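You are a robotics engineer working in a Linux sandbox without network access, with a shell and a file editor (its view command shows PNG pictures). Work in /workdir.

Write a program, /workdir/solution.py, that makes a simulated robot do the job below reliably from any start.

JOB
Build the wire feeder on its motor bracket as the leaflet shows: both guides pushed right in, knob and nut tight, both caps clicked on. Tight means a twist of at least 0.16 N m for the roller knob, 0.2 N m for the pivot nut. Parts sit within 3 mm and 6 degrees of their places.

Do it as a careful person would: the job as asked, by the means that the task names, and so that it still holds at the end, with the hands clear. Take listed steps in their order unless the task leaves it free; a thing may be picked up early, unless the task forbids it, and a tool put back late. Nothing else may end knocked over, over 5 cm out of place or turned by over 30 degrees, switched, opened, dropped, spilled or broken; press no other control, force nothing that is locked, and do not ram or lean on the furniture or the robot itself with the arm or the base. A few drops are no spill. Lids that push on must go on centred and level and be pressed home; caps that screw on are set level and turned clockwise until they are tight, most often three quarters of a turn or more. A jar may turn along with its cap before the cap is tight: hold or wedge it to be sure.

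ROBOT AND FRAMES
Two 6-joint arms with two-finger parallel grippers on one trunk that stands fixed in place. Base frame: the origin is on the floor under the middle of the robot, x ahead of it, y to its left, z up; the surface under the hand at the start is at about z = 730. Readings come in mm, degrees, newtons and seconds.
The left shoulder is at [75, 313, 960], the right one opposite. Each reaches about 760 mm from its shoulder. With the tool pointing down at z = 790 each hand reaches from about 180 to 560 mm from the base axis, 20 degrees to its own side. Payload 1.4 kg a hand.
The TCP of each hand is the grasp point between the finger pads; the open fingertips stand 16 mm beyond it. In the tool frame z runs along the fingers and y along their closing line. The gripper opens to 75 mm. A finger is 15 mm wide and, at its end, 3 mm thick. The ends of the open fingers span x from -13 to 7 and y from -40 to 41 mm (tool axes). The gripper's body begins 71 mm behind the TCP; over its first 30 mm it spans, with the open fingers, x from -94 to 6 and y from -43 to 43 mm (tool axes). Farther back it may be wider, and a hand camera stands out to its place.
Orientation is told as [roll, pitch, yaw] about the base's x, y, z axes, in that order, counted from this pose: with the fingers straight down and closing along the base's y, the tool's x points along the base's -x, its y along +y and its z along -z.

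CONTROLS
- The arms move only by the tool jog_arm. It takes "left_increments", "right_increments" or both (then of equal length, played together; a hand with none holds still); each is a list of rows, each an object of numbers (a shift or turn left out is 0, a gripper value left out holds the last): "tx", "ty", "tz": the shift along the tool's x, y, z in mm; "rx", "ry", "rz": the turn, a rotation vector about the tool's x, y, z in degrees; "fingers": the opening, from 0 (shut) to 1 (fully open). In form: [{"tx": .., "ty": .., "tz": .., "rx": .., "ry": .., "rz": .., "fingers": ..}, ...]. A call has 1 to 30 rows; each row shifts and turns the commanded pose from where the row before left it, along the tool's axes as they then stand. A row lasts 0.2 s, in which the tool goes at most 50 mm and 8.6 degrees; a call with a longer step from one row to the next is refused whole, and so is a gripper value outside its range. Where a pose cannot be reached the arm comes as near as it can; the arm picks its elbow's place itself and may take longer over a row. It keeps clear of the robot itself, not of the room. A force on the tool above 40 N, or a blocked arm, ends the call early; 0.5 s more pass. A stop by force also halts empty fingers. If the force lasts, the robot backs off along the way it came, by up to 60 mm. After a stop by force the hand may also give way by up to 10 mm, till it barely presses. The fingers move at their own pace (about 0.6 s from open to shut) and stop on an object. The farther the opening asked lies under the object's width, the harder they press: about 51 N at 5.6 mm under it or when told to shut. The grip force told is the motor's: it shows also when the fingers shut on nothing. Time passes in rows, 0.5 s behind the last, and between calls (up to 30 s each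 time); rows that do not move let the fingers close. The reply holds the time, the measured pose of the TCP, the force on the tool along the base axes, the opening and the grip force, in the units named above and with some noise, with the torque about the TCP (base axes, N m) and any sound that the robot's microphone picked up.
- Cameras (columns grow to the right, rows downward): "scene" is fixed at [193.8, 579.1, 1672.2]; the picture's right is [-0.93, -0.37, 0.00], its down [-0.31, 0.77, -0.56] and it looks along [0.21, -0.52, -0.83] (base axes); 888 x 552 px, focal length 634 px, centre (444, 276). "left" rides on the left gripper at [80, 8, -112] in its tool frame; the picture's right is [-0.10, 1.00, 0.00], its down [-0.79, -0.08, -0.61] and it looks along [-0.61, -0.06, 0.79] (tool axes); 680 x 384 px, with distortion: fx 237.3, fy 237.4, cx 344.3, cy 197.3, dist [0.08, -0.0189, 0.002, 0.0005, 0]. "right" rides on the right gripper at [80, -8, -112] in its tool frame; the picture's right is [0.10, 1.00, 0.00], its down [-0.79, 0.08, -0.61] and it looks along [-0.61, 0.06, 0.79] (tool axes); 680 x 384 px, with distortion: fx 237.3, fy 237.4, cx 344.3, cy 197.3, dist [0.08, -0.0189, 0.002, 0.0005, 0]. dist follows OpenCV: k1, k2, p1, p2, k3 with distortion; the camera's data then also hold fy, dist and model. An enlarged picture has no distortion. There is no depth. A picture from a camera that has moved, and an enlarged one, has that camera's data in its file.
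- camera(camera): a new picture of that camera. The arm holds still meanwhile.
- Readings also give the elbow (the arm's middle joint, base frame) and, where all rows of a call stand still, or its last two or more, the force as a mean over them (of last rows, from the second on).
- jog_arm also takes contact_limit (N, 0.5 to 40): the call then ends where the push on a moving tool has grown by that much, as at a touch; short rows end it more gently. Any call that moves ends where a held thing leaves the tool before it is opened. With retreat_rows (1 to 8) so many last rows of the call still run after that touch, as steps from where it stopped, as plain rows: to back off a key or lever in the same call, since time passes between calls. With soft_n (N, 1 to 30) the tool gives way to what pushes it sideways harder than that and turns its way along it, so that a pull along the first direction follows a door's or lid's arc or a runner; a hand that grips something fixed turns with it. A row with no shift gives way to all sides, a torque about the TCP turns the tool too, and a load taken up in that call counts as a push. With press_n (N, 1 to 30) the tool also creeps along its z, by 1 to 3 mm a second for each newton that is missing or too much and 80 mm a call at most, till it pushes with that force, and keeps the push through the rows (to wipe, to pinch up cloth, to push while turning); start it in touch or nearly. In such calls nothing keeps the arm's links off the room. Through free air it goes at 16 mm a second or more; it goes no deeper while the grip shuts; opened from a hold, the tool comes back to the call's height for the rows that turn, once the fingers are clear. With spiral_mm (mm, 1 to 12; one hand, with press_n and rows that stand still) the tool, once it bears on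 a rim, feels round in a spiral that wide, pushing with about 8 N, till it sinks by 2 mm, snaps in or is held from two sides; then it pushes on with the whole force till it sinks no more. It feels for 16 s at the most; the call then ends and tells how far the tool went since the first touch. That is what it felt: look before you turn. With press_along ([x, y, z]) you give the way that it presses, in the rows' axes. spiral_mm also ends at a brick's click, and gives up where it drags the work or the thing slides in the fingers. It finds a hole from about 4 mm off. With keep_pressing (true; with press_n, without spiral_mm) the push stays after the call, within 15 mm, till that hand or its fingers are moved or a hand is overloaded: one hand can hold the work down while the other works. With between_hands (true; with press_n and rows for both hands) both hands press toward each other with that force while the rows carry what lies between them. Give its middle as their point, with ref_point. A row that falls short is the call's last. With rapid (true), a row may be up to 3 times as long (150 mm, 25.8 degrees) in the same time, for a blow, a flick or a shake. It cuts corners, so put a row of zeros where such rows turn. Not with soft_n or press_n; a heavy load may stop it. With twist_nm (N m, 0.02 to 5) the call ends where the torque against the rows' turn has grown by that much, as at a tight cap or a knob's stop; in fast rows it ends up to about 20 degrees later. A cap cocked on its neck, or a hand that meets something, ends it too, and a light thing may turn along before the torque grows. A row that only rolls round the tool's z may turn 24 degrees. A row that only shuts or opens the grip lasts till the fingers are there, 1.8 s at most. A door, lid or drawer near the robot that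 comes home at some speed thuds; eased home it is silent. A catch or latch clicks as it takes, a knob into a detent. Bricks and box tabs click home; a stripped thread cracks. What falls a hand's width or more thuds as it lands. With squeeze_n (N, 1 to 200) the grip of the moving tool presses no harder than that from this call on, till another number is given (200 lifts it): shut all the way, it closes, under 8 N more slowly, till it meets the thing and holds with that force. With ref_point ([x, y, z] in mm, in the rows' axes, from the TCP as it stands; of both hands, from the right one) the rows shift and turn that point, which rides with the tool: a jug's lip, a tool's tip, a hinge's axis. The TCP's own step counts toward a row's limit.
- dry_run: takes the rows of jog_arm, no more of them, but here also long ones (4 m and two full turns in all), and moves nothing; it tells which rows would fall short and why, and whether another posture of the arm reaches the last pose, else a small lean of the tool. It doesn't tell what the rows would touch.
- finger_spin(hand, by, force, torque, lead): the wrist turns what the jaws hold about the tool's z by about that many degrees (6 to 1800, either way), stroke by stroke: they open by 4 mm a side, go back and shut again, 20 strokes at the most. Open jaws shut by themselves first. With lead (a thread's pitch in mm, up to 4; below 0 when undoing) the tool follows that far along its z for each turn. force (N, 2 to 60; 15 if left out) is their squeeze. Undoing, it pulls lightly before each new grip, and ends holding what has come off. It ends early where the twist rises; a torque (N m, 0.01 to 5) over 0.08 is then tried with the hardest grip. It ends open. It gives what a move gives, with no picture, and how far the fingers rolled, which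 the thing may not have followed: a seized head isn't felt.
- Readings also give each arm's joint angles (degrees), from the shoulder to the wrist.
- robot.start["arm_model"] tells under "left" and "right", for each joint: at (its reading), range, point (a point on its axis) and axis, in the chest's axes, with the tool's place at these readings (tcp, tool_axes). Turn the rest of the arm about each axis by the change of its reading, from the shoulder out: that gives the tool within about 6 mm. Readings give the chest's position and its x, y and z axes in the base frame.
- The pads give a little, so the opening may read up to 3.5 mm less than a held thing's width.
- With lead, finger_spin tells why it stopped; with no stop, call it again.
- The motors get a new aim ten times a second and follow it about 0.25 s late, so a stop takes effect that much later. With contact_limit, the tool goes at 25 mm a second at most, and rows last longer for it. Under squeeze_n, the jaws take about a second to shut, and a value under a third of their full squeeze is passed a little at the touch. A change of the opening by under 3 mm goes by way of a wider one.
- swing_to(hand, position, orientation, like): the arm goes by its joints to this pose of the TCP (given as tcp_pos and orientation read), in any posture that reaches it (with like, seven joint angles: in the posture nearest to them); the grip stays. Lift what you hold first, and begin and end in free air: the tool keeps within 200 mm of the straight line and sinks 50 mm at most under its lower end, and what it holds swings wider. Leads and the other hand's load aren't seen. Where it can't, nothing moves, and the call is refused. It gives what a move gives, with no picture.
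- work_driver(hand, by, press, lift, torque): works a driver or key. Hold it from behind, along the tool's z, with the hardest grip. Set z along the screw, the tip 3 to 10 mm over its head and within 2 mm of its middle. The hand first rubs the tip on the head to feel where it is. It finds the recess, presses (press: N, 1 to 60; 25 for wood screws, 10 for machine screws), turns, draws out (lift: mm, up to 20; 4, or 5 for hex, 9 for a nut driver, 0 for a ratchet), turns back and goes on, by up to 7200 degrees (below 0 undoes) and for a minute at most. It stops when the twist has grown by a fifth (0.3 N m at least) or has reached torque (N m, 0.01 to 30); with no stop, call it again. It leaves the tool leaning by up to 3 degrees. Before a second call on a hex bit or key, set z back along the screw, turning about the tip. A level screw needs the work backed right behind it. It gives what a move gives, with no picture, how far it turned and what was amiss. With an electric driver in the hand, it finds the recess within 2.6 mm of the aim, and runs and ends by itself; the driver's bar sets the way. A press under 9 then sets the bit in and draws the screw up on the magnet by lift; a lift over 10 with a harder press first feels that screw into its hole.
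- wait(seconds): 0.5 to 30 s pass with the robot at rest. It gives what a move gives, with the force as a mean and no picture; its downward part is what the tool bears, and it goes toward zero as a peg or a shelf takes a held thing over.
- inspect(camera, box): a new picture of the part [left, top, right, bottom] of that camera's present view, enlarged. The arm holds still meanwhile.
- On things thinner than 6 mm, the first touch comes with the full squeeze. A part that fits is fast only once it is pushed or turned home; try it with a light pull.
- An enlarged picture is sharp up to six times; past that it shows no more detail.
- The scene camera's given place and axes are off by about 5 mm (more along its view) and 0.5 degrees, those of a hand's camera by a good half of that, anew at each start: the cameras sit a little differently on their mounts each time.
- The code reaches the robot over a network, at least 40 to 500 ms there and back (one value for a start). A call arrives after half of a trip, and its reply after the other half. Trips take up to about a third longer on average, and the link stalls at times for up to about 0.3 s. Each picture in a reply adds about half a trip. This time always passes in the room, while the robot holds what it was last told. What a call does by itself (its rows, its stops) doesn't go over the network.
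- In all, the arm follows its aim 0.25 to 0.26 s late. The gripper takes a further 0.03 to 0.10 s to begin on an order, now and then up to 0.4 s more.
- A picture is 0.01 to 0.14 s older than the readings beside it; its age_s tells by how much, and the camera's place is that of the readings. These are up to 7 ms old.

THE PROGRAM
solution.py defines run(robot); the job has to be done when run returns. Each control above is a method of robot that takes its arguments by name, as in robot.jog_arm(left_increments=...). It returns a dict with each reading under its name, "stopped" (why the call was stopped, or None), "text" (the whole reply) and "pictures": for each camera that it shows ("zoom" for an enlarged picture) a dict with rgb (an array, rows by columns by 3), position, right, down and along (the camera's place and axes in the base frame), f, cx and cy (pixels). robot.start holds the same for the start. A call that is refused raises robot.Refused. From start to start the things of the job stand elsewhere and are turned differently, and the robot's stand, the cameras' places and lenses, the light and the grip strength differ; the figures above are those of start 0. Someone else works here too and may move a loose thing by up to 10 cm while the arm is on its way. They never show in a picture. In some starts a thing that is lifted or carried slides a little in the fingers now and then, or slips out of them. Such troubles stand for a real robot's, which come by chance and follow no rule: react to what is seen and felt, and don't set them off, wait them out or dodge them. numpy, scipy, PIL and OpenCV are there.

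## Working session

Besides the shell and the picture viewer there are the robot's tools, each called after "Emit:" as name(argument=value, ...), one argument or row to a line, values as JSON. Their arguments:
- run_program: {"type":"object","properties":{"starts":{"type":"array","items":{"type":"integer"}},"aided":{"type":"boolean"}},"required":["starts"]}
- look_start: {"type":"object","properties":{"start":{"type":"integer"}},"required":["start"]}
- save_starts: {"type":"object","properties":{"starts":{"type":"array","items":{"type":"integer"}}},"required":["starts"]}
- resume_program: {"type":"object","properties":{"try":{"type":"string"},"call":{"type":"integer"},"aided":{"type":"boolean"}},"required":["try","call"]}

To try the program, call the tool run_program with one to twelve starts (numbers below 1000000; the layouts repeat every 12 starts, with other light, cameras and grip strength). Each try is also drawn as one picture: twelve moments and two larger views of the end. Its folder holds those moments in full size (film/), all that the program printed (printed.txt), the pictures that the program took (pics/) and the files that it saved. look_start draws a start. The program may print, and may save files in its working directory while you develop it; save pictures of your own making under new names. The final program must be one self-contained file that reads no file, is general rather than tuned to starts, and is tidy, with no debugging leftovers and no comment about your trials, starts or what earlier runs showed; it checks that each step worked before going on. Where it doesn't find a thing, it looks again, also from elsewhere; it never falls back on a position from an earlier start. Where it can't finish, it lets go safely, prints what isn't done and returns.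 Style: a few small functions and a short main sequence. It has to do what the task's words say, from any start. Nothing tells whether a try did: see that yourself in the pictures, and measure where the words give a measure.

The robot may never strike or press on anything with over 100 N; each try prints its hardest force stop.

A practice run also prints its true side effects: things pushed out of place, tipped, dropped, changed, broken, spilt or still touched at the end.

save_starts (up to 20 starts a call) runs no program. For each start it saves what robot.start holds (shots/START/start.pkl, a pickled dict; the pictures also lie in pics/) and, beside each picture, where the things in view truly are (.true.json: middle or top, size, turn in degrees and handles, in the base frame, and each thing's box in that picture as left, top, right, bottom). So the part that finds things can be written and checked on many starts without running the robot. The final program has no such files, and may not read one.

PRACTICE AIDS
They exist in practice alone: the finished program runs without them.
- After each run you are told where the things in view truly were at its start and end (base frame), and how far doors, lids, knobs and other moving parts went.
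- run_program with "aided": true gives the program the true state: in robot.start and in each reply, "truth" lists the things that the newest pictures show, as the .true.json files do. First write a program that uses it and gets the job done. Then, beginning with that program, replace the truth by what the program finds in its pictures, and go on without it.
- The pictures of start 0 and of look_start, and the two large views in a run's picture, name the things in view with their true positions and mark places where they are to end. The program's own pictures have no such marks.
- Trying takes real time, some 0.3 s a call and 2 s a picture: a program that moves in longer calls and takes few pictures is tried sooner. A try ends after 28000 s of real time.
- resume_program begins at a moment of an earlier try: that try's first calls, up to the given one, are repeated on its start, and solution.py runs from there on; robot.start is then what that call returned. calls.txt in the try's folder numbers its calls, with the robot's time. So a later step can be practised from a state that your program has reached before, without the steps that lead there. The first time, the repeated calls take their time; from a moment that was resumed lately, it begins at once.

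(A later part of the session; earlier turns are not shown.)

Emit:
run_program(
  starts=[60,61,62,63,64,65,66,67,68,69,70,71],
)

```text
start 60: the program ran to its end; ended at 1621 s after 1196 calls; force stops 0; side effects: none; picture: runs/041_start60/film.png
truly, at the start (base frame, mm): feed motor bracket middle [394.0, -7.0, 781.0], turned 84.0 degrees; drive roller middle [610.0, 370.0, 736.0], turned 93.0 degrees; inlet guide middle [468.0, 400.0, 736.0], turned -22.0 degrees; outlet guide middle [446.0, -211.0, 746.0], turned -168.0 degrees; pressure arm middle [368.0, 184.0, 753.0], turned 72.0 degrees; pressure bearing middle [582.0, -36.0, 734.0], turned -13.0 degrees; tension lever middle [601.0, -148.0, 738.0], turned -140.0 degrees; roller knob middle [298.0, 237.0, 738.0], turned -139.0 degrees; pivot nut middle [519.0, 217.0, 747.0], turned 74.0 degrees; bearing cap middle [306.0, -266.0, 736.0], turned -108.0 degrees; lever cap middle [362.0, -237.0, 746.0], turned -179.0 degrees; locking peg middle [322.0, -564.0, 747.0], turned -90.0 degrees; castor wheel middle [426.0, -500.0, 746.0], turned to -0.1 degrees (shut 0.0, open 360.0); castor bag middle [433.0, -528.0, 751.0]; castor fork middle [433.0, -520.0, 750.0], turned to -1.6 degrees (shut 0.0, open 360.0); base castor middle [436.0, -539.0, 755.0], turned 174.0 degrees
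truly, at the end (base frame, mm): feed motor bracket middle [395.0, -10.0, 781.0], turned 83.0 degrees; drive roller middle [431.0, -14.0, 808.0], turned 71.0 degrees; inlet guide middle [409.0, -61.0, 807.0], turned -97.0 degrees; outlet guide middle [422.0, 37.0, 807.0], turned 83.0 degrees; pressure arm middle [390.0, -8.0, 810.0], turned 83.0 degrees; pressure bearing middle [402.0, -10.0, 807.0], turned -58.0 degrees; tension lever middle [396.0, 38.0, 820.0], turned 83.0 degrees; roller knob middle [431.0, -14.0, 823.0], turned -7.0 degrees; pivot nut middle [374.0, -52.0, 817.0], turned 29.0 degrees; bearing cap middle [401.0, -10.0, 819.0], turned 6.0 degrees; lever cap middle [447.0, 31.0, 831.0], turned 89.0 degrees; locking peg middle [322.0, -564.0, 747.0], turned -90.0 degrees; locking peg middle [322.0, -618.0, 747.0], turned -90.0 degrees; castor wheel middle [426.0, -500.0, 746.0], turned to -0.1 degrees (shut 0.0, open 360.0); castor bag middle [433.0, -528.0, 751.0]; base castor middle [436.0, -539.0, 755.0], turned 174.0 degrees
truly, parts that move: castor wheel turns from 0 (shut) to 360 (open) degrees: -0.1 at the start, -0.1 to -0 on the way, -0.1 at the end; castor fork turns from 0 (shut) to 360 (open) degrees: -1.6 at the start, -1.6 to -1.5 on the way, -1.6 at the end
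The wire feeder is built.

start 61: the program ran to its end; ended at 1179 s after 969 calls; force stops 0; side effects: none; picture: runs/041_start61/film.png
truly, at the start (base frame, mm): feed motor bracket middle [463.0, -117.0, 781.0], turned -87.0 degrees; drive roller middle [236.0, -65.0, 736.0], turned -176.0 degrees; inlet guide middle [487.0, 124.0, 746.0], turned -164.0 degrees; outlet guide middle [456.0, -394.0, 746.0], turned 127.0 degrees; pressure arm middle [366.0, 235.0, 754.0], turned -159.0 degrees; pressure bearing middle [295.0, -183.0, 734.0], turned -86.0 degrees; tension lever middle [285.0, -379.0, 738.0], turned 5.0 degrees; roller knob middle [303.0, -70.0, 738.0], turned 81.0 degrees; pivot nut middle [493.0, 12.0, 737.0], turned -4.0 degrees; bearing cap middle [257.0, -464.0, 736.0], turned -141.0 degrees; lever cap middle [369.0, -481.0, 736.0], turned -7.0 degrees; lever parts board middle [423.0, -324.0, 742.0], turned -96.0 degrees; roller parts board middle [403.0, 154.0, 742.0], turned -103.0 degrees; wire feeder leaflet middle [739.0, -152.0, 863.0], turned -94.0 degrees; castor wheel middle [375.0, -651.0, 746.0], turned to -0.1 degrees (shut 0.0, open 360.0)
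truly, at the end (base frame, mm): feed motor bracket middle [459.0, -114.0, 781.0], turned -89.0 degrees; drive roller middle [423.0, -114.0, 808.0], turned -127.0 degrees; inlet guide middle [439.0, -65.0, 807.0], turned 91.0 degrees; outlet guide middle [440.0, -163.0, 807.0], turned -89.0 degrees; pressure arm middle [465.0, -115.0, 810.0], turned -89.0 degrees; pressure bearing middle [453.0, -114.0, 807.0], turned -160.0 degrees; tension lever middle [465.0, -161.0, 820.0], turned -90.0 degrees; roller knob middle [423.0, -114.0, 823.0], turned 100.0 degrees; pivot nut middle [475.0, -69.0, 817.0], turned -1.0 degrees; bearing cap middle [453.0, -114.0, 819.0], turned -112.0 degrees; lever cap middle [414.0, -161.0, 831.0], turned 112.0 degrees; lever parts board middle [423.0, -324.0, 742.0], turned -96.0 degrees; castor wheel middle [375.0, -651.0, 746.0], turned to -0.1 degrees (shut 0.0, open 360.0); castor fork middle [383.0, -670.0, 750.0], turned to -1.6 degrees (shut 0.0, open 360.0); castor bag middle [383.0, -678.0, 751.0]; locking peg middle [272.0, -714.0, 747.0], turned -90.0 degrees
truly, parts that move: castor wheel turns from 0 (shut) to 360 (open) degrees: -0.1 at the start, -0.1 to -0.1 on the way, -0.1 at the end; castor fork turns from 0 (shut) to 360 (open) degrees: -1.6 at the start, -1.6 to -1.5 on the way, -1.6 at the end; castor fork turns from 0 (shut) to 360 (open) degrees: -1.5 at the start, -1.5 to -1.5 on the way, -1.5 at the end; castor fork turns from 0 (shut) to 360 (open) degrees: -1.6 at the start, -1.6 to -1.6 on the way, -1.6 at the end
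The wire feeder is built.

start 62: the program ran to its end; ended at 1239 s after 909 calls; force stops 0; side effects: none; picture: runs/041_start62/film.png
truly, at the start (base frame, mm): feed motor bracket middle [404.0, -28.0, 781.0], turned -102.0 degrees; drive roller middle [572.0, 2.0, 736.0], turned -159.0 degrees; inlet guide middle [566.0, 283.0, 736.0], turned -154.0 degrees; outlet guide middle [383.0, -188.0, 736.0], turned -143.0 degrees; pressure arm middle [222.0, 230.0, 744.0], turned -31.0 degrees; pressure bearing middle [286.0, -161.0, 734.0], turned 139.0 degrees; tension lever middle [249.0, -405.0, 738.0], turned -161.0 degrees; roller knob middle [337.0, 140.0, 748.0], turned -90.0 degrees; pivot nut middle [440.0, 120.0, 747.0], turned 38.0 degrees; bearing cap middle [258.0, -306.0, 746.0], turned -8.0 degrees; lever cap middle [356.0, -337.0, 746.0], turned 100.0 degrees; roller parts board middle [410.0, 180.0, 742.0], turned -90.0 degrees; lever parts board middle [359.0, -324.0, 742.0], turned -82.0 degrees
truly, at the end (base frame, mm): feed motor bracket middle [401.0, -25.0, 781.0], turned -104.0 degrees; drive roller middle [366.0, -16.0, 808.0], turned -135.0 degrees; outlet guide middle [370.0, -68.0, 807.0], turned -103.0 degrees; pressure arm middle [406.0, -27.0, 810.0], turned -103.0 degrees; pressure bearing middle [395.0, -23.0, 807.0], turned 178.0 degrees; tension lever middle [395.0, -72.0, 820.0], turned -104.0 degrees; roller knob middle [366.0, -16.0, 823.0], turned -110.0 degrees; pivot nut middle [427.0, 15.0, 817.0], turned 12.0 degrees; bearing cap middle [395.0, -23.0, 819.0], turned -96.0 degrees; lever cap middle [345.0, -60.0, 831.0], turned 126.0 degrees; lever parts board middle [359.0, -324.0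, 742.0], turned -82.0 degrees; castor wheel middle [375.0, -601.0, 746.0], turned to -0.1 degrees (shut 0.0, open 360.0); locking peg middle [272.0, -664.0, 747.0], turned -90.0 degrees; castor bag middle [383.0, -628.0, 751.0]; castor fork middle [383.0, -620.0, 750.0], turned to -1.6 degrees (shut 0.0, open 360.0); base castor middle [386.0, -639.0, 755.0], turned 174.0 degrees
truly, parts that move: castor wheel turns from 0 (shut) to 360 (open) degrees: -0.1 at the start, -0.1 to -0.1 on the way, -0.1 at the end; castor fork turns from 0 (shut) to 360 (open) degrees: -1.6 at the start, -1.6 to -1.5 on the way, -1.6 at the end
The wire feeder is built.

start 63: the program ran to its end; ended at 1353 s after 993 calls; force stops 0; side effects: none; picture: runs/041_start63/film.png
truly, at the start (base frame, mm): feed motor bracket middle [415.0, -29.0, 781.0], turned 42.0 degrees; drive roller middle [242.0, 78.0, 736.0], turned -37.0 degrees; inlet guide middle [560.0, 261.0, 736.0], turned 112.0 degrees; outlet guide middle [449.0, -187.0, 746.0], turned 99.0 degrees; pressure arm middle [340.0, 337.0, 744.0], turned 3.0 degrees; pressure bearing middle [239.0, -50.0, 734.0], turned 109.0 degrees; tension lever middle [281.0, -234.0, 742.0], turned 143.0 degrees; roller knob middle [263.0, 224.0, 738.0], turned 164.0 degrees; pivot nut middle [542.0, 119.0, 737.0], turned 112.0 degrees; bearing cap middle [272.0, -321.0, 736.0], turned 140.0 degrees; lever cap middle [393.0, -375.0, 736.0], turned -60.0 degrees; lever parts board middle [410.0, -250.0, 742.0], turned -90.0 degrees; roller parts board middle [410.0, 230.0, 742.0], turned -90.0 degrees; wire feeder leaflet middle [707.0, 38.0, 863.0], turned -90.0 degrees
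truly, at the end (base frame, mm): feed motor bracket middle [415.0, -29.0, 781.0], turned 41.0 degrees; drive roller middle [438.0, -56.0, 808.0], turned -146.0 degrees; outlet guide middle [465.0, -12.0, 807.0], turned 41.0 degrees; pressure arm middle [412.0, -24.0, 810.0], turned 41.0 degrees; pressure bearing middle [419.0, -34.0, 807.0], turned -79.0 degrees; tension lever middle [447.0, 6.0, 820.0], turned 41.0 degrees; roller knob middle [438.0, -56.0, 823.0], turned 56.0 degrees; pivot nut middle [370.0, -47.0, 817.0], turned 74.0 degrees; bearing cap middle [419.0, -33.0, 819.0], turned -68.0 degrees; lever cap middle [480.0, -33.0, 831.0], turned 33.0 degrees; locking peg middle [272.0, -614.0, 747.0], turned -90.0 degrees; castor wheel middle [375.0, -551.0, 746.0], turned to -0.1 degrees (shut 0.0, open 360.0); castor bag middle [383.0, -578.0, 751.0]; castor fork middle [383.0, -570.0, 750.0], turned to -1.6 degrees (shut 0.0, open 360.0); base castor middle [386.0, -589.0, 755.0], turned 174.0 degrees; locking peg middle [272.0, -668.0, 747.0], turned -90.0 degrees
truly, parts that move: castor wheel turns from 0 (shut) to 360 (open) degrees: -0.1 at the start, -0.1 to -0.1 on the way, -0.1 at the end; castor fork turns from 0 (shut) to 360 (open) degrees: -1.6 at the start, -1.6 to -1.5 on the way, -1.6 at the end
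The wire feeder is built.

start 64: the program ran to its end; ended at 1828 s after 1256 calls; force stops 0; side effects: none; picture: runs/041_start64/film.png
truly, at the start (base frame, mm): feed motor bracket middle [363.0, -101.0, 781.0], turned -83.0 degrees; drive roller middle [458.0, 136.0, 746.0], turned -88.0 degrees; inlet guide middle [462.0, 225.0, 736.0], turned -7.0 degrees; outlet guide middle [512.0, -262.0, 736.0], turned -81.0 degrees; pressure arm middle [339.0, 88.0, 754.0], turned -107.0 degrees; pressure bearing middle [503.0, -479.0, 740.0], turned -82.0 degrees; tension lever middle [284.0, -346.0, 738.0], turned -7.0 degrees; roller knob middle [282.0, 175.0, 748.0], turned -74.0 degrees; pivot nut middle [545.0, 108.0, 737.0], turned 137.0 degrees; bearing cap middle [472.0, -497.0, 736.0], turned -105.0 degrees; lever cap middle [492.0, -438.0, 746.0], turned -79.0 degrees; roller parts board middle [356.0, 130.0, 742.0], turned -103.0 degrees; lever parts board middle [479.0, -387.0, 742.0], turned -79.0 degrees
truly, at the end (base frame, mm): feed motor bracket middle [362.0, -102.0, 781.0], turned -85.0 degrees; drive roller middle [326.0, -105.0, 808.0], turned 169.0 degrees; inlet guide middle [338.0, -54.0, 807.0], turned 91.0 degrees; outlet guide middle [347.0, -152.0, 807.0], turned -85.0 degrees; pressure arm middle [367.0, -102.0, 810.0], turned -85.0 degrees; pressure bearing middle [355.0, -102.0, 807.0], turned -164.0 degrees; tension lever middle [284.0, -346.0, 738.0], turned -7.0 degrees; roller knob middle [326.0, -104.0, 823.0], turned -158.0 degrees; pivot nut middle [375.0, -55.0, 817.0], turned 96.0 degrees; bearing cap middle [348.0, -74.0, 803.0], turned 85.0 degrees; lever cap middle [492.0, -438.0, 746.0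], turned -79.0 degrees; castor wheel middle [375.0, -651.0, 746.0], turned to -0.1 degrees (shut 0.0, open 360.0); lever parts board middle [479.0, -387.0, 742.0], turned -79.0 degrees; castor fork middle [383.0, -670.0, 750.0], turned to -1.6 degrees (shut 0.0, open 360.0); castor bag middle [383.0, -678.0, 751.0]; locking peg middle [272.0, -714.0, 747.0], turned -90.0 degrees
truly, parts that move: castor wheel turns from 0 (shut) to 360 (open) degrees: -0.1 at the start, -0.1 to -0 on the way, -0.1 at the end; castor fork turns from 0 (shut) to 360 (open) degrees: -1.6 at the start, -1.6 to -1.5 on the way, -1.6 at the end
Not done: bearing cap, tension lever, lever cap.

start 65: the program ran to its end; ended at 1245 s after 1006 calls; force stops 0; side effects: none; picture: runs/041_start65/film.png
truly, at the start (base frame, mm): feed motor bracket middle [482.0, -22.0, 781.0], turned -92.0 degrees; drive roller middle [636.0, 63.0, 736.0], turned -162.0 degrees; inlet guide middle [578.0, 371.0, 736.0], turned -102.0 degrees; outlet guide middle [445.0, -179.0, 746.0], turned -146.0 degrees; pressure arm middle [329.0, 305.0, 744.0], turned -107.0 degrees; pressure bearing middle [335.0, -89.0, 734.0], turned -12.0 degrees; tension lever middle [587.0, -197.0, 742.0], turned -74.0 degrees; roller knob middle [333.0, 133.0, 738.0], turned 40.0 degrees; pivot nut middle [518.0, 188.0, 747.0], turned 127.0 degrees; bearing cap middle [307.0, -243.0, 736.0], turned -92.0 degrees; lever cap middle [446.0, -318.0, 746.0], turned 73.0 degrees; locking peg middle [322.0, -614.0, 747.0], turned -90.0 degrees; castor wheel middle [426.0, -550.0, 746.0], turned to -0.1 degrees (shut 0.0, open 360.0); castor bag middle [433.0, -578.0, 751.0]; castor fork middle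 [433.0, -570.0, 750.0], turned to -1.6 degrees (shut 0.0, open 360.0); base castor middle [436.0, -589.0, 755.0], turned 174.0 degrees
truly, at the end (base frame, mm): feed motor bracket middle [478.0, -20.0, 781.0], turned -92.0 degrees; drive roller middle [443.0, -19.0, 808.0], turned -169.0 degrees; inlet guide middle [461.0, 30.0, 807.0], turned 88.0 degrees; outlet guide middle [456.0, -68.0, 807.0], turned -92.0 degrees; pressure arm middle [484.0, -22.0, 810.0], turned -92.0 degrees; pressure bearing middle [473.0, -20.0, 807.0], turned -36.0 degrees; tension lever middle [482.0, -67.0, 820.0], turned -92.0 degrees; roller knob middle [442.0, -18.0, 823.0], turned -129.0 degrees; pivot nut middle [496.0, 24.0, 817.0], turned 105.0 degrees; bearing cap middle [472.0, -20.0, 819.0], turned -141.0 degrees; lever cap middle [430.0, -65.0, 831.0], turned -12.0 degrees; castor wheel middle [426.0, -550.0, 746.0], turned to -0.1 degrees (shut 0.0, open 360.0); castor bag middle [433.0, -578.0, 751.0]; castor fork middle [433.0, -570.0, 750.0], turned to -1.6 degrees (shut 0.0, open 360.0); base castor middle [436.0, -589.0, 755.0], turned 174.0 degrees; peg board middle [322.0, -695.0, 738.0], turned -90.0 degrees
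truly, parts that move: castor wheel turns from 0 (shut) to 360 (open) degrees: -0.1 at the start, -0.1 to -0.1 on the way, -0.1 at the end; castor fork turns from 0 (shut) to 360 (open) degrees: -1.6 at the start, -1.6 to -1.5 on the way, -1.6 at the end
The wire feeder is built.

start 66: the program ran to its end; ended at 1393 s after 927 calls; force stops 0; side effects: none; picture: runs/041_start66/film.png
truly, at the start (base frame, mm): feed motor bracket middle [422.0, -55.0, 781.0], turned -45.0 degrees; drive roller middle [542.0, 298.0, 736.0], turned 126.0 degrees; inlet guide middle [515.0, 224.0, 746.0], turned 109.0 degrees; outlet guide middle [422.0, -286.0, 746.0], turned 177.0 degrees; pressure arm middle [318.0, 245.0, 744.0], turned -128.0 degrees; pressure bearing middle [537.0, -262.0, 744.0], turned -88.0 degrees; tension lever middle [563.0, -206.0, 738.0], turned 80.0 degrees; roller knob middle [374.0, 107.0, 748.0], turned -13.0 degrees; pivot nut middle [549.0, 168.0, 747.0], turned -165.0 degrees; bearing cap middle [299.0, -346.0, 736.0], turned 138.0 degrees; lever cap middle [485.0, -461.0, 736.0], turned -177.0 degrees; locking peg middle [322.0, -664.0, 747.0], turned -90.0 degrees; castor wheel middle [425.0, -601.0, 746.0], turned to -0.1 degrees (shut 0.0, open 360.0); castor bag middle [433.0, -628.0, 751.0]; castor fork middle [433.0, -620.0, 750.0], turned to -1.6 degrees (shut 0.0, open 360.0); base castor middle [436.0, -639.0, 755.0], turned 174.0 degrees
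truly, at the end (base frame, mm): feed motor bracket middle [420.0, -55.0, 781.0], turned -46.0 degrees; drive roller middle [394.0, -80.0, 808.0], turned 121.0 degrees; inlet guide middle [371.0, -33.0, 807.0], turned 134.0 degrees; outlet guide middle [440.0, -103.0, 807.0], turned -45.0 degrees; pressure arm middle [424.0, -52.0, 810.0], turned -46.0 degrees; pressure bearing middle [415.0, -59.0, 807.0], turned 53.0 degrees; tension lever middle [456.0, -84.0, 820.0], turned -46.0 degrees; roller knob middle [394.0, -80.0, 823.0], turned -47.0 degrees; pivot nut middle [400.0, -11.0, 817.0], turned -22.0 degrees; bearing cap middle [415.0, -59.0, 819.0], turned -149.0 degrees; lever cap middle [419.0, -120.0, 831.0], turned -126.0 degrees; castor wheel middle [425.0, -601.0, 746.0], turned to -0.1 degrees (shut 0.0, open 360.0); castor fork middle [433.0, -620.0, 750.0], turned to -1.6 degrees (shut 0.0, open 360.0); castor bag middle [433.0, -628.0, 751.0]; lever parts board middle [460.0, -300.0, 742.0], turned -90.0 degrees; base castor middle [436.0, -639.0, 755.0], turned 174.0 degrees
truly, parts that move: castor wheel turns from 0 (shut) to 360 (open) degrees: -0.1 at the start, -0.1 to -0.1 on the way, -0.1 at the end; castor fork turns from 0 (shut) to 360 (open) degrees: -1.6 at the start, -1.6 to -1.5 on the way, -1.6 at the end; castor fork turns from 0 (shut) to 360 (open) degrees: -1.5 at the start, -1.5 to -1.5 on the way, -1.5 at the end; castor fork turns from 0 (shut) to 360 (open) degrees: -1.6 at the start, -1.6 to -1.6 on the way, -1.6 at the end
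The wire feeder is built.

start 67: the program ran to its end; ended at 1116 s after 830 calls; force stops 0; side effects: none; picture: runs/041_start67/film.png
truly, at the start (base frame, mm): feed motor bracket middle [508.0, -21.0, 781.0], turned -80.0 degrees; drive roller middle [465.0, 132.0, 741.0], turned -161.0 degrees; inlet guide middle [512.0, 274.0, 746.0], turned 117.0 degrees; outlet guide middle [332.0, -174.0, 746.0], turned 20.0 degrees; pressure arm middle [568.0, 378.0, 744.0], turned -155.0 degrees; pressure bearing middle [591.0, -196.0, 734.0], turned 125.0 degrees; tension lever middle [261.0, -154.0, 738.0], turned -3.0 degrees; roller knob middle [326.0, 113.0, 738.0], turned 152.0 degrees; pivot nut middle [625.0, 182.0, 737.0], turned -2.0 degrees; bearing cap middle [296.0, -380.0, 736.0], turned -9.0 degrees; lever cap middle [368.0, -295.0, 746.0], turned 52.0 degrees; roller parts board middle [460.0, 230.0, 742.0], turned -90.0 degrees; lever parts board middle [395.0, -243.0, 742.0], turned -82.0 degrees
truly, at the end (base frame, mm): feed motor bracket middle [508.0, -22.0, 781.0], turned -80.0 degrees; drive roller middle [473.0, -28.0, 808.0], turned -76.0 degrees; inlet guide middle [480.0, 23.0, 807.0], turned 100.0 degrees; outlet guide middle [497.0, -73.0, 807.0], turned -80.0 degrees; pressure arm middle [514.0, -22.0, 810.0], turned -79.0 degrees; pressure bearing middle [591.0, -196.0, 734.0], turned 125.0 degrees; tension lever middle [261.0, -154.0, 738.0], turned -3.0 degrees; roller knob middle [473.0, -28.0, 823.0], turned 160.0 degrees; pivot nut middle [516.0, 26.0, 817.0], turned 21.0 degrees; bearing cap middle [296.0, -380.0, 736.0], turned -9.0 degrees; lever cap middle [368.0, -295.0, 746.0], turned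 52.0 degrees; locking peg middle [322.0, -614.0, 747.0], turned -90.0 degrees; castor wheel middle [425.0, -551.0, 746.0], turned to -0.1 degrees (shut 0.0, open 360.0); castor bag middle [433.0, -578.0, 751.0]; castor fork middle [433.0, -570.0, 750.0], turned to -1.6 degrees (shut 0.0, open 360.0); base castor middle [436.0, -589.0, 755.0], turned 174.0 degrees
truly, parts that move: castor wheel turns from 0 (shut) to 360 (open) degrees: -0.1 at the start, -0.1 to -0.1 on the way, -0.1 at the end; castor fork turns from 0 (shut) to 360 (open) degrees: -1.6 at the start, -1.6 to -1.5 on the way, -1.6 at the end
Not done: pressure bearing, bearing cap, tension lever, lever cap.

start 68: the program ran to its end; ended at 1241 s after 944 calls; force stops 0; side effects: none; picture: runs/041_start68/film.png
truly, at the start (base frame, mm): feed motor bracket middle [361.0, 54.0, 781.0], turned 18.0 degrees; drive roller middle [545.0, 180.0, 736.0], turned 37.0 degrees; inlet guide middle [483.0, 391.0, 736.0], turned -154.0 degrees; outlet guide middle [389.0, -104.0, 741.0], turned 44.0 degrees; pressure arm middle [330.0, 394.0, 750.0], turned 140.0 degrees; pressure bearing middle [250.0, -179.0, 734.0], turned 10.0 degrees; tension lever middle [470.0, -173.0, 744.0], turned -39.0 degrees; roller knob middle [290.0, 263.0, 748.0], turned 170.0 degrees; pivot nut middle [599.0, 235.0, 737.0], turned -35.0 degrees; bearing cap middle [244.0, -224.0, 736.0], turned 9.0 degrees; lever cap middle [417.0, -267.0, 746.0], turned -149.0 degrees; roller parts board middle [378.0, 276.0, 742.0], turned -98.0 degrees; castor wheel middle [376.0, -501.0, 746.0], turned to -0.1 degrees (shut 0.0, open 360.0); castor bag middle [383.0, -528.0, 751.0]; castor fork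 middle [383.0, -520.0, 750.0], turned to -1.6 degrees (shut 0.0, open 360.0); locking peg middle [272.0, -564.0, 747.0], turned -90.0 degrees
truly, at the end (base frame, mm): feed motor bracket middle [360.0, 54.0, 781.0], turned 18.0 degrees; drive roller middle [372.0, 20.0, 808.0], turned -12.0 degrees; inlet guide middle [320.0, 19.0, 807.0], turned -162.0 degrees; outlet guide middle [413.0, 51.0, 807.0], turned 18.0 degrees; pressure arm middle [360.0, 60.0, 810.0], turned 18.0 degrees; pressure bearing middle [363.0, 48.0, 807.0], turned -168.0 degrees; tension lever middle [404.0, 74.0, 820.0], turned 18.0 degrees; roller knob middle [371.0, 20.0, 823.0], turned -111.0 degrees; pivot nut middle [313.0, 56.0, 817.0], turned -88.0 degrees; bearing cap middle [363.0, 48.0, 819.0], turned -157.0 degrees; lever cap middle [419.0, 25.0, 831.0], turned 143.0 degrees; locking peg middle [272.0, -564.0, 747.0], turned -90.0 degrees; castor wheel middle [376.0, -501.0, 746.0], turned to -0.1 degrees (shut 0.0, open 360.0); castor bag middle [383.0, -528.0, 751.0]; castor fork middle [383.0, -520.0, 750.0], turned to -1.6 degrees (shut 0.0, open 360.0); base castor middle [386.0, -539.0, 755.0], turned 174.0 degrees
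truly, parts that move: castor wheel turns from 0 (shut) to 360 (open) degrees: -0.1 at the start, -0.1 to -0.1 on the way, -0.1 at the end; castor fork turns from 0 (shut) to 360 (open) degrees: -1.6 at the start, -1.6 to -1.5 on the way, -1.6 at the end
The wire feeder is built.

start 69: the program ran to its end; ended at 1193 s after 856 calls; force stops 0; side effects: none; picture: runs/041_start69/film.png
truly, at the start (base frame, mm): feed motor bracket middle [410.0, -110.0, 781.0], turned -90.0 degrees; drive roller middle [261.0, 226.0, 736.0], turned -21.0 degrees; inlet guide middle [563.0, 148.0, 736.0], turned 121.0 degrees; outlet guide middle [426.0, -305.0, 746.0], turned 62.0 degrees; pressure arm middle [245.0, 9.0, 744.0], turned -73.0 degrees; pressure bearing middle [571.0, -161.0, 734.0], turned -62.0 degrees; tension lever middle [455.0, -227.0, 738.0], turned 84.0 degrees; roller knob middle [336.0, 11.0, 738.0], turned 64.0 degrees; pivot nut middle [564.0, -17.0, 737.0], turned -21.0 degrees; bearing cap middle [271.0, -328.0, 736.0], turned 139.0 degrees; lever cap middle [412.0, -391.0, 746.0], turned 115.0 degrees; roller parts board middle [410.0, 130.0, 742.0], turned -90.0 degrees; lever parts board middle [472.0, -360.0, 742.0], turned -91.0 degrees; wire feeder leaflet middle [740.0, -138.0, 863.0], turned -89.0 degrees
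truly, at the end (base frame, mm): feed motor bracket middle [409.0, -110.0, 781.0], turned -90.0 degrees; drive roller middle [373.0, -110.0, 808.0], turned -166.0 degrees; inlet guide middle [390.0, -61.0, 807.0], turned 90.0 degrees; outlet guide middle [389.0, -160.0, 807.0], turned -90.0 degrees; pressure arm middle [415.0, -111.0, 810.0], turned -89.0 degrees; pressure bearing middle [403.0, -110.0, 807.0], turned 31.0 degrees; tension lever middle [415.0, -157.0, 820.0], turned -90.0 degrees; roller knob middle [373.0, -110.0, 823.0], turned 39.0 degrees; pivot nut middle [425.0, -65.0, 817.0], turned -8.0 degrees; bearing cap middle [403.0, -110.0, 819.0], turned 135.0 degrees; lever cap middle [363.0, -157.0, 831.0], turned -7.0 degrees; castor wheel middle [375.0, -651.0, 746.0], turned to -0.1 degrees (shut 0.0, open 360.0); lever parts board middle [472.0, -360.0, 742.0], turned -91.0 degrees; castor bag middle [383.0, -678.0, 751.0]; locking peg middle [272.0, -714.0, 747.0], turned -90.0 degrees; locking peg middle [272.0, -768.0, 747.0], turned -90.0 degrees
truly, parts that move: castor wheel turns from 0 (shut) to 360 (open) degrees: -0.1 at the start, -0.1 to -0.1 on the way, -0.1 at the end; castor fork turns from 0 (shut) to 360 (open) degrees: -1.6 at the start, -1.6 to -1.5 on the way, -1.6 at the end
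The wire feeder is built.

start 70: the program ran to its end; ended at 1606 s after 1085 calls; force stops 0; side effects: none; picture: runs/041_start70/film.png
truly, at the start (base frame, mm): feed motor bracket middle [425.0, 26.0, 781.0], turned -78.0 degrees; drive roller middle [239.0, 23.0, 736.0], turned -164.0 degrees; inlet guide middle [473.0, 369.0, 736.0], turned -155.0 degrees; outlet guide middle [317.0, -267.0, 746.0], turned -10.0 degrees; pressure arm middle [313.0, 253.0, 754.0], turned 138.0 degrees; pressure bearing middle [373.0, -110.0, 734.0], turned -67.0 degrees; tension lever middle [224.0, -131.0, 738.0], turned 104.0 degrees; roller knob middle [251.0, 149.0, 743.0], turned -102.0 degrees; pivot nut middle [542.0, 199.0, 737.0], turned -168.0 degrees; lever cap middle [356.0, -331.0, 746.0], turned -136.0 degrees; roller parts board middle [360.0, 230.0, 742.0], turned -90.0 degrees; lever parts board middle [392.0, -293.0, 742.0], turned -102.0 degrees; wire feeder leaflet middle [678.0, -105.0, 863.0], turned -87.0 degrees
truly, at the end (base frame, mm): feed motor bracket middle [424.0, 27.0, 781.0], turned -79.0 degrees; drive roller middle [389.0, 19.0, 808.0], turned 32.0 degrees; inlet guide middle [395.0, 71.0, 807.0], turned 102.0 degrees; outlet guide middle [414.0, -26.0, 807.0], turned -79.0 degrees; pressure arm middle [430.0, 27.0, 810.0], turned -78.0 degrees; pressure bearing middle [418.0, 25.0, 807.0], turned 96.0 degrees; tension lever middle [439.0, -19.0, 820.0], turned -79.0 degrees; roller knob middle [389.0, 19.0, 823.0], turned -37.0 degrees; pivot nut middle [431.0, 74.0, 817.0], turned 179.0 degrees; lever cap middle [389.0, -29.0, 830.0], turned 165.0 degrees; castor wheel middle [325.0, -550.0, 746.0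], turned to -0.1 degrees (shut 0.0, open 360.0); castor bag middle [333.0, -578.0, 751.0]; castor fork middle [333.0, -570.0, 750.0], turned to -1.6 degrees (shut 0.0, open 360.0); locking peg middle [222.0, -614.0, 747.0], turned -90.0 degrees; base castor middle [336.0, -589.0, 755.0], turned 174.0 degrees; locking peg middle [222.0, -668.0, 747.0], turned -90.0 degrees
truly, parts that move: castor wheel turns from 0 (shut) to 360 (open) degrees: -0.1 at the start, -0.1 to -0 on the way, -0.1 at the end; castor fork turns from 0 (shut) to 360 (open) degrees: -1.6 at the start, -1.6 to -1.5 on the way, -1.6 at the end; castor fork turns from 0 (shut) to 360 (open) degrees: -1.6 at the start, -1.6 to -1.6 on the way, -1.6 at the end; castor fork turns from 0 (shut) to 360 (open) degrees: -1.5 at the start, -1.5 to -1.5 on the way, -1.5 at the end
The wire feeder is built.

start 71: the program ran to its end; ended at 1551 s after 1018 calls; force stops 0; side effects: none; picture: runs/041_start71/film.png
truly, at the start (base frame, mm): feed motor bracket middle [426.0, -57.0, 781.0], turned -83.0 degrees; drive roller middle [483.0, 318.0, 736.0], turned -112.0 degrees; inlet guide middle [620.0, 223.0, 745.0], turned 9.0 degrees; outlet guide middle [544.0, -212.0, 746.0], turned 102.0 degrees; pressure arm middle [527.0, 169.0, 754.0], turned 96.0 degrees; pressure bearing middle [640.0, -185.0, 744.0], turned 77.0 degrees; tension lever middle [602.0, -294.0, 748.0], turned 121.0 degrees; roller knob middle [370.0, 84.0, 738.0], turned 54.0 degrees; pivot nut middle [655.0, 24.0, 737.0], turned 48.0 degrees; bearing cap middle [324.0, -323.0, 736.0], turned -17.0 degrees; lever cap middle [432.0, -371.0, 736.0], turned 14.0 degrees; roller parts board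 middle [520.0, 183.0, 742.0], turned -92.0 degrees; lever parts board middle [590.0, -252.0, 742.0], turned -90.0 degrees
truly, at the end (base frame, mm): feed motor bracket middle [424.0, -56.0, 781.0], turned -84.0 degrees; drive roller middle [388.0, -59.0, 808.0], turned -158.0 degrees; inlet guide middle [400.0, -9.0, 807.0], turned 96.0 degrees; outlet guide middle [409.0, -107.0, 807.0], turned -84.0 degrees; pressure arm middle [429.0, -56.0, 810.0], turned -84.0 degrees; pressure bearing middle [417.0, -57.0, 807.0], turned 120.0 degrees; tension lever middle [435.0, -102.0, 820.0], turned -84.0 degrees; roller knob middle [389.0, -60.0, 823.0], turned -114.0 degrees; pivot nut middle [436.0, -9.0, 817.0], turned 57.0 degrees; bearing cap middle [417.0, -56.0, 819.0], turned -35.0 degrees; lever cap middle [384.0, -107.0, 831.0], turned -42.0 degrees; castor wheel middle [475.0, -601.0, 746.0], turned to -0.1 degrees (shut 0.0, open 360.0); castor fork middle [483.0, -620.0, 750.0], turned to -1.6 degrees (shut 0.0, open 360.0); castor bag middle [483.0, -628.0, 751.0]; base castor middle [486.0, -639.0, 755.0], turned 174.0 degrees; peg board middle [372.0, -745.0, 738.0], turned -90.0 degrees
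truly, parts that move: castor wheel turns from 0 (shut) to 360 (open) degrees: -0.1 at the start, -0.1 to -0.1 on the way, -0.1 at the end; castor fork turns from 0 (shut) to 360 (open) degrees: -1.6 at the start, -1.6 to -1.5 on the way, -1.6 at the end
The wire feeder is built.
```

```bash
cd /workdir/dev; ./tb 041; wc -l src/*
```

```text
== 041_start60 [1196] The wire feeder is built. [1196] END t 1621.00 cpu 246.86 
  [257] 1x outlet guide:  the outlet guide does not go on
  [668] 1x pivot nut:  stopped in row 14 (left hand): the held thing left the tool; the com
  [1022] 2x tension lever:  neither hand can take the tension lever as it lies
== 041_start61 [969] The wire feeder is built. [969] END t 1178.90 cpu 148.74 
== 041_start62 [909] The wire feeder is built. [909] END t 1239.30 cpu 144.69 
  [289] 1x roller knob:  the roller knob has moved
  [292] 1x roller knob:  the roller knob is not where it was
== 041_start63 [993] The wire feeder is built. [993] END t 1352.90 cpu 136.86 
== 041_start64 [1256] Not done: bearing cap, tension lever, lever cap. [1256] END t 1827.40 cpu 176.42 
  [917] 7x bearing cap:  the bearing cap is not to be found
== 041_start65 [1006] The wire feeder is built. [1006] END t 1245.30 cpu 131.66 
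== 041_start66 [927] The wire feeder is built. [927] END t 1393.10 cpu 164.41 
  [170] 1x outlet guide:  the outlet guide has slipped out
  [171] 1x outlet guide:  stopped in row 1 (right hand): the held thing left the tool; the com
  [521] 1x pivot nut:  the pivot nut is not where it was
  [819] 1x tension lever:  the tension lever is not where it was
== 041_start67 [830] Not done: pressure bearing, bearing cap, tension lever [830] END t 1115.70 cpu 205.61 
  [804] 7x pressure bearing:  neither hand can take the pressure bearing as it lies
== 041_start68 [944] The wire feeder is built. [944] END t 1240.60 cpu 188.50 
  [784] 1x tension lever:  neither hand can take the tension lever as it lies
  [860] 1x tension lever:  the tension lever is not where it was
== 041_start69 [856] The wire feeder is built. [856] END t 1193.00 cpu 128.59 
== 041_start70 [1085] The wire feeder is built. [1085] END t 1605.60 cpu 233.09 
  [202] 1x drive roller:  stopped in row 9 (right hand): the held thing left the tool; the com
  [897] 1x tension lever:  neither hand can take the tension lever as it lies
  [915] 1x tension lever:  stopped in row 7 (right hand): the held thing left the tool; the com
== 041_start71 [1018] The wire feeder is built. [1018] END t 1550.60 cpu 170.82 
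  [926] 1x tension lever:  the tension lever has slipped out
  [927] 1x tension lever:  stopped in row 1 (right hand): the held thing left the tool; the com
   82 src/00_base.py
  130 src/10_shapes.py
  162 src/20_things.py
  114 src/30_fit.py
   39 src/35_search.py
  115 src/37_colour.py
  242 src/40_arm.py
   36 src/45_ground.py
  168 src/50_bench.py
  157 src/55_look.py
  170 src/60_plan.py
  193 src/70_work.py
  103 src/80_screw.py
   62 src/90_main.py
 1773 total
```

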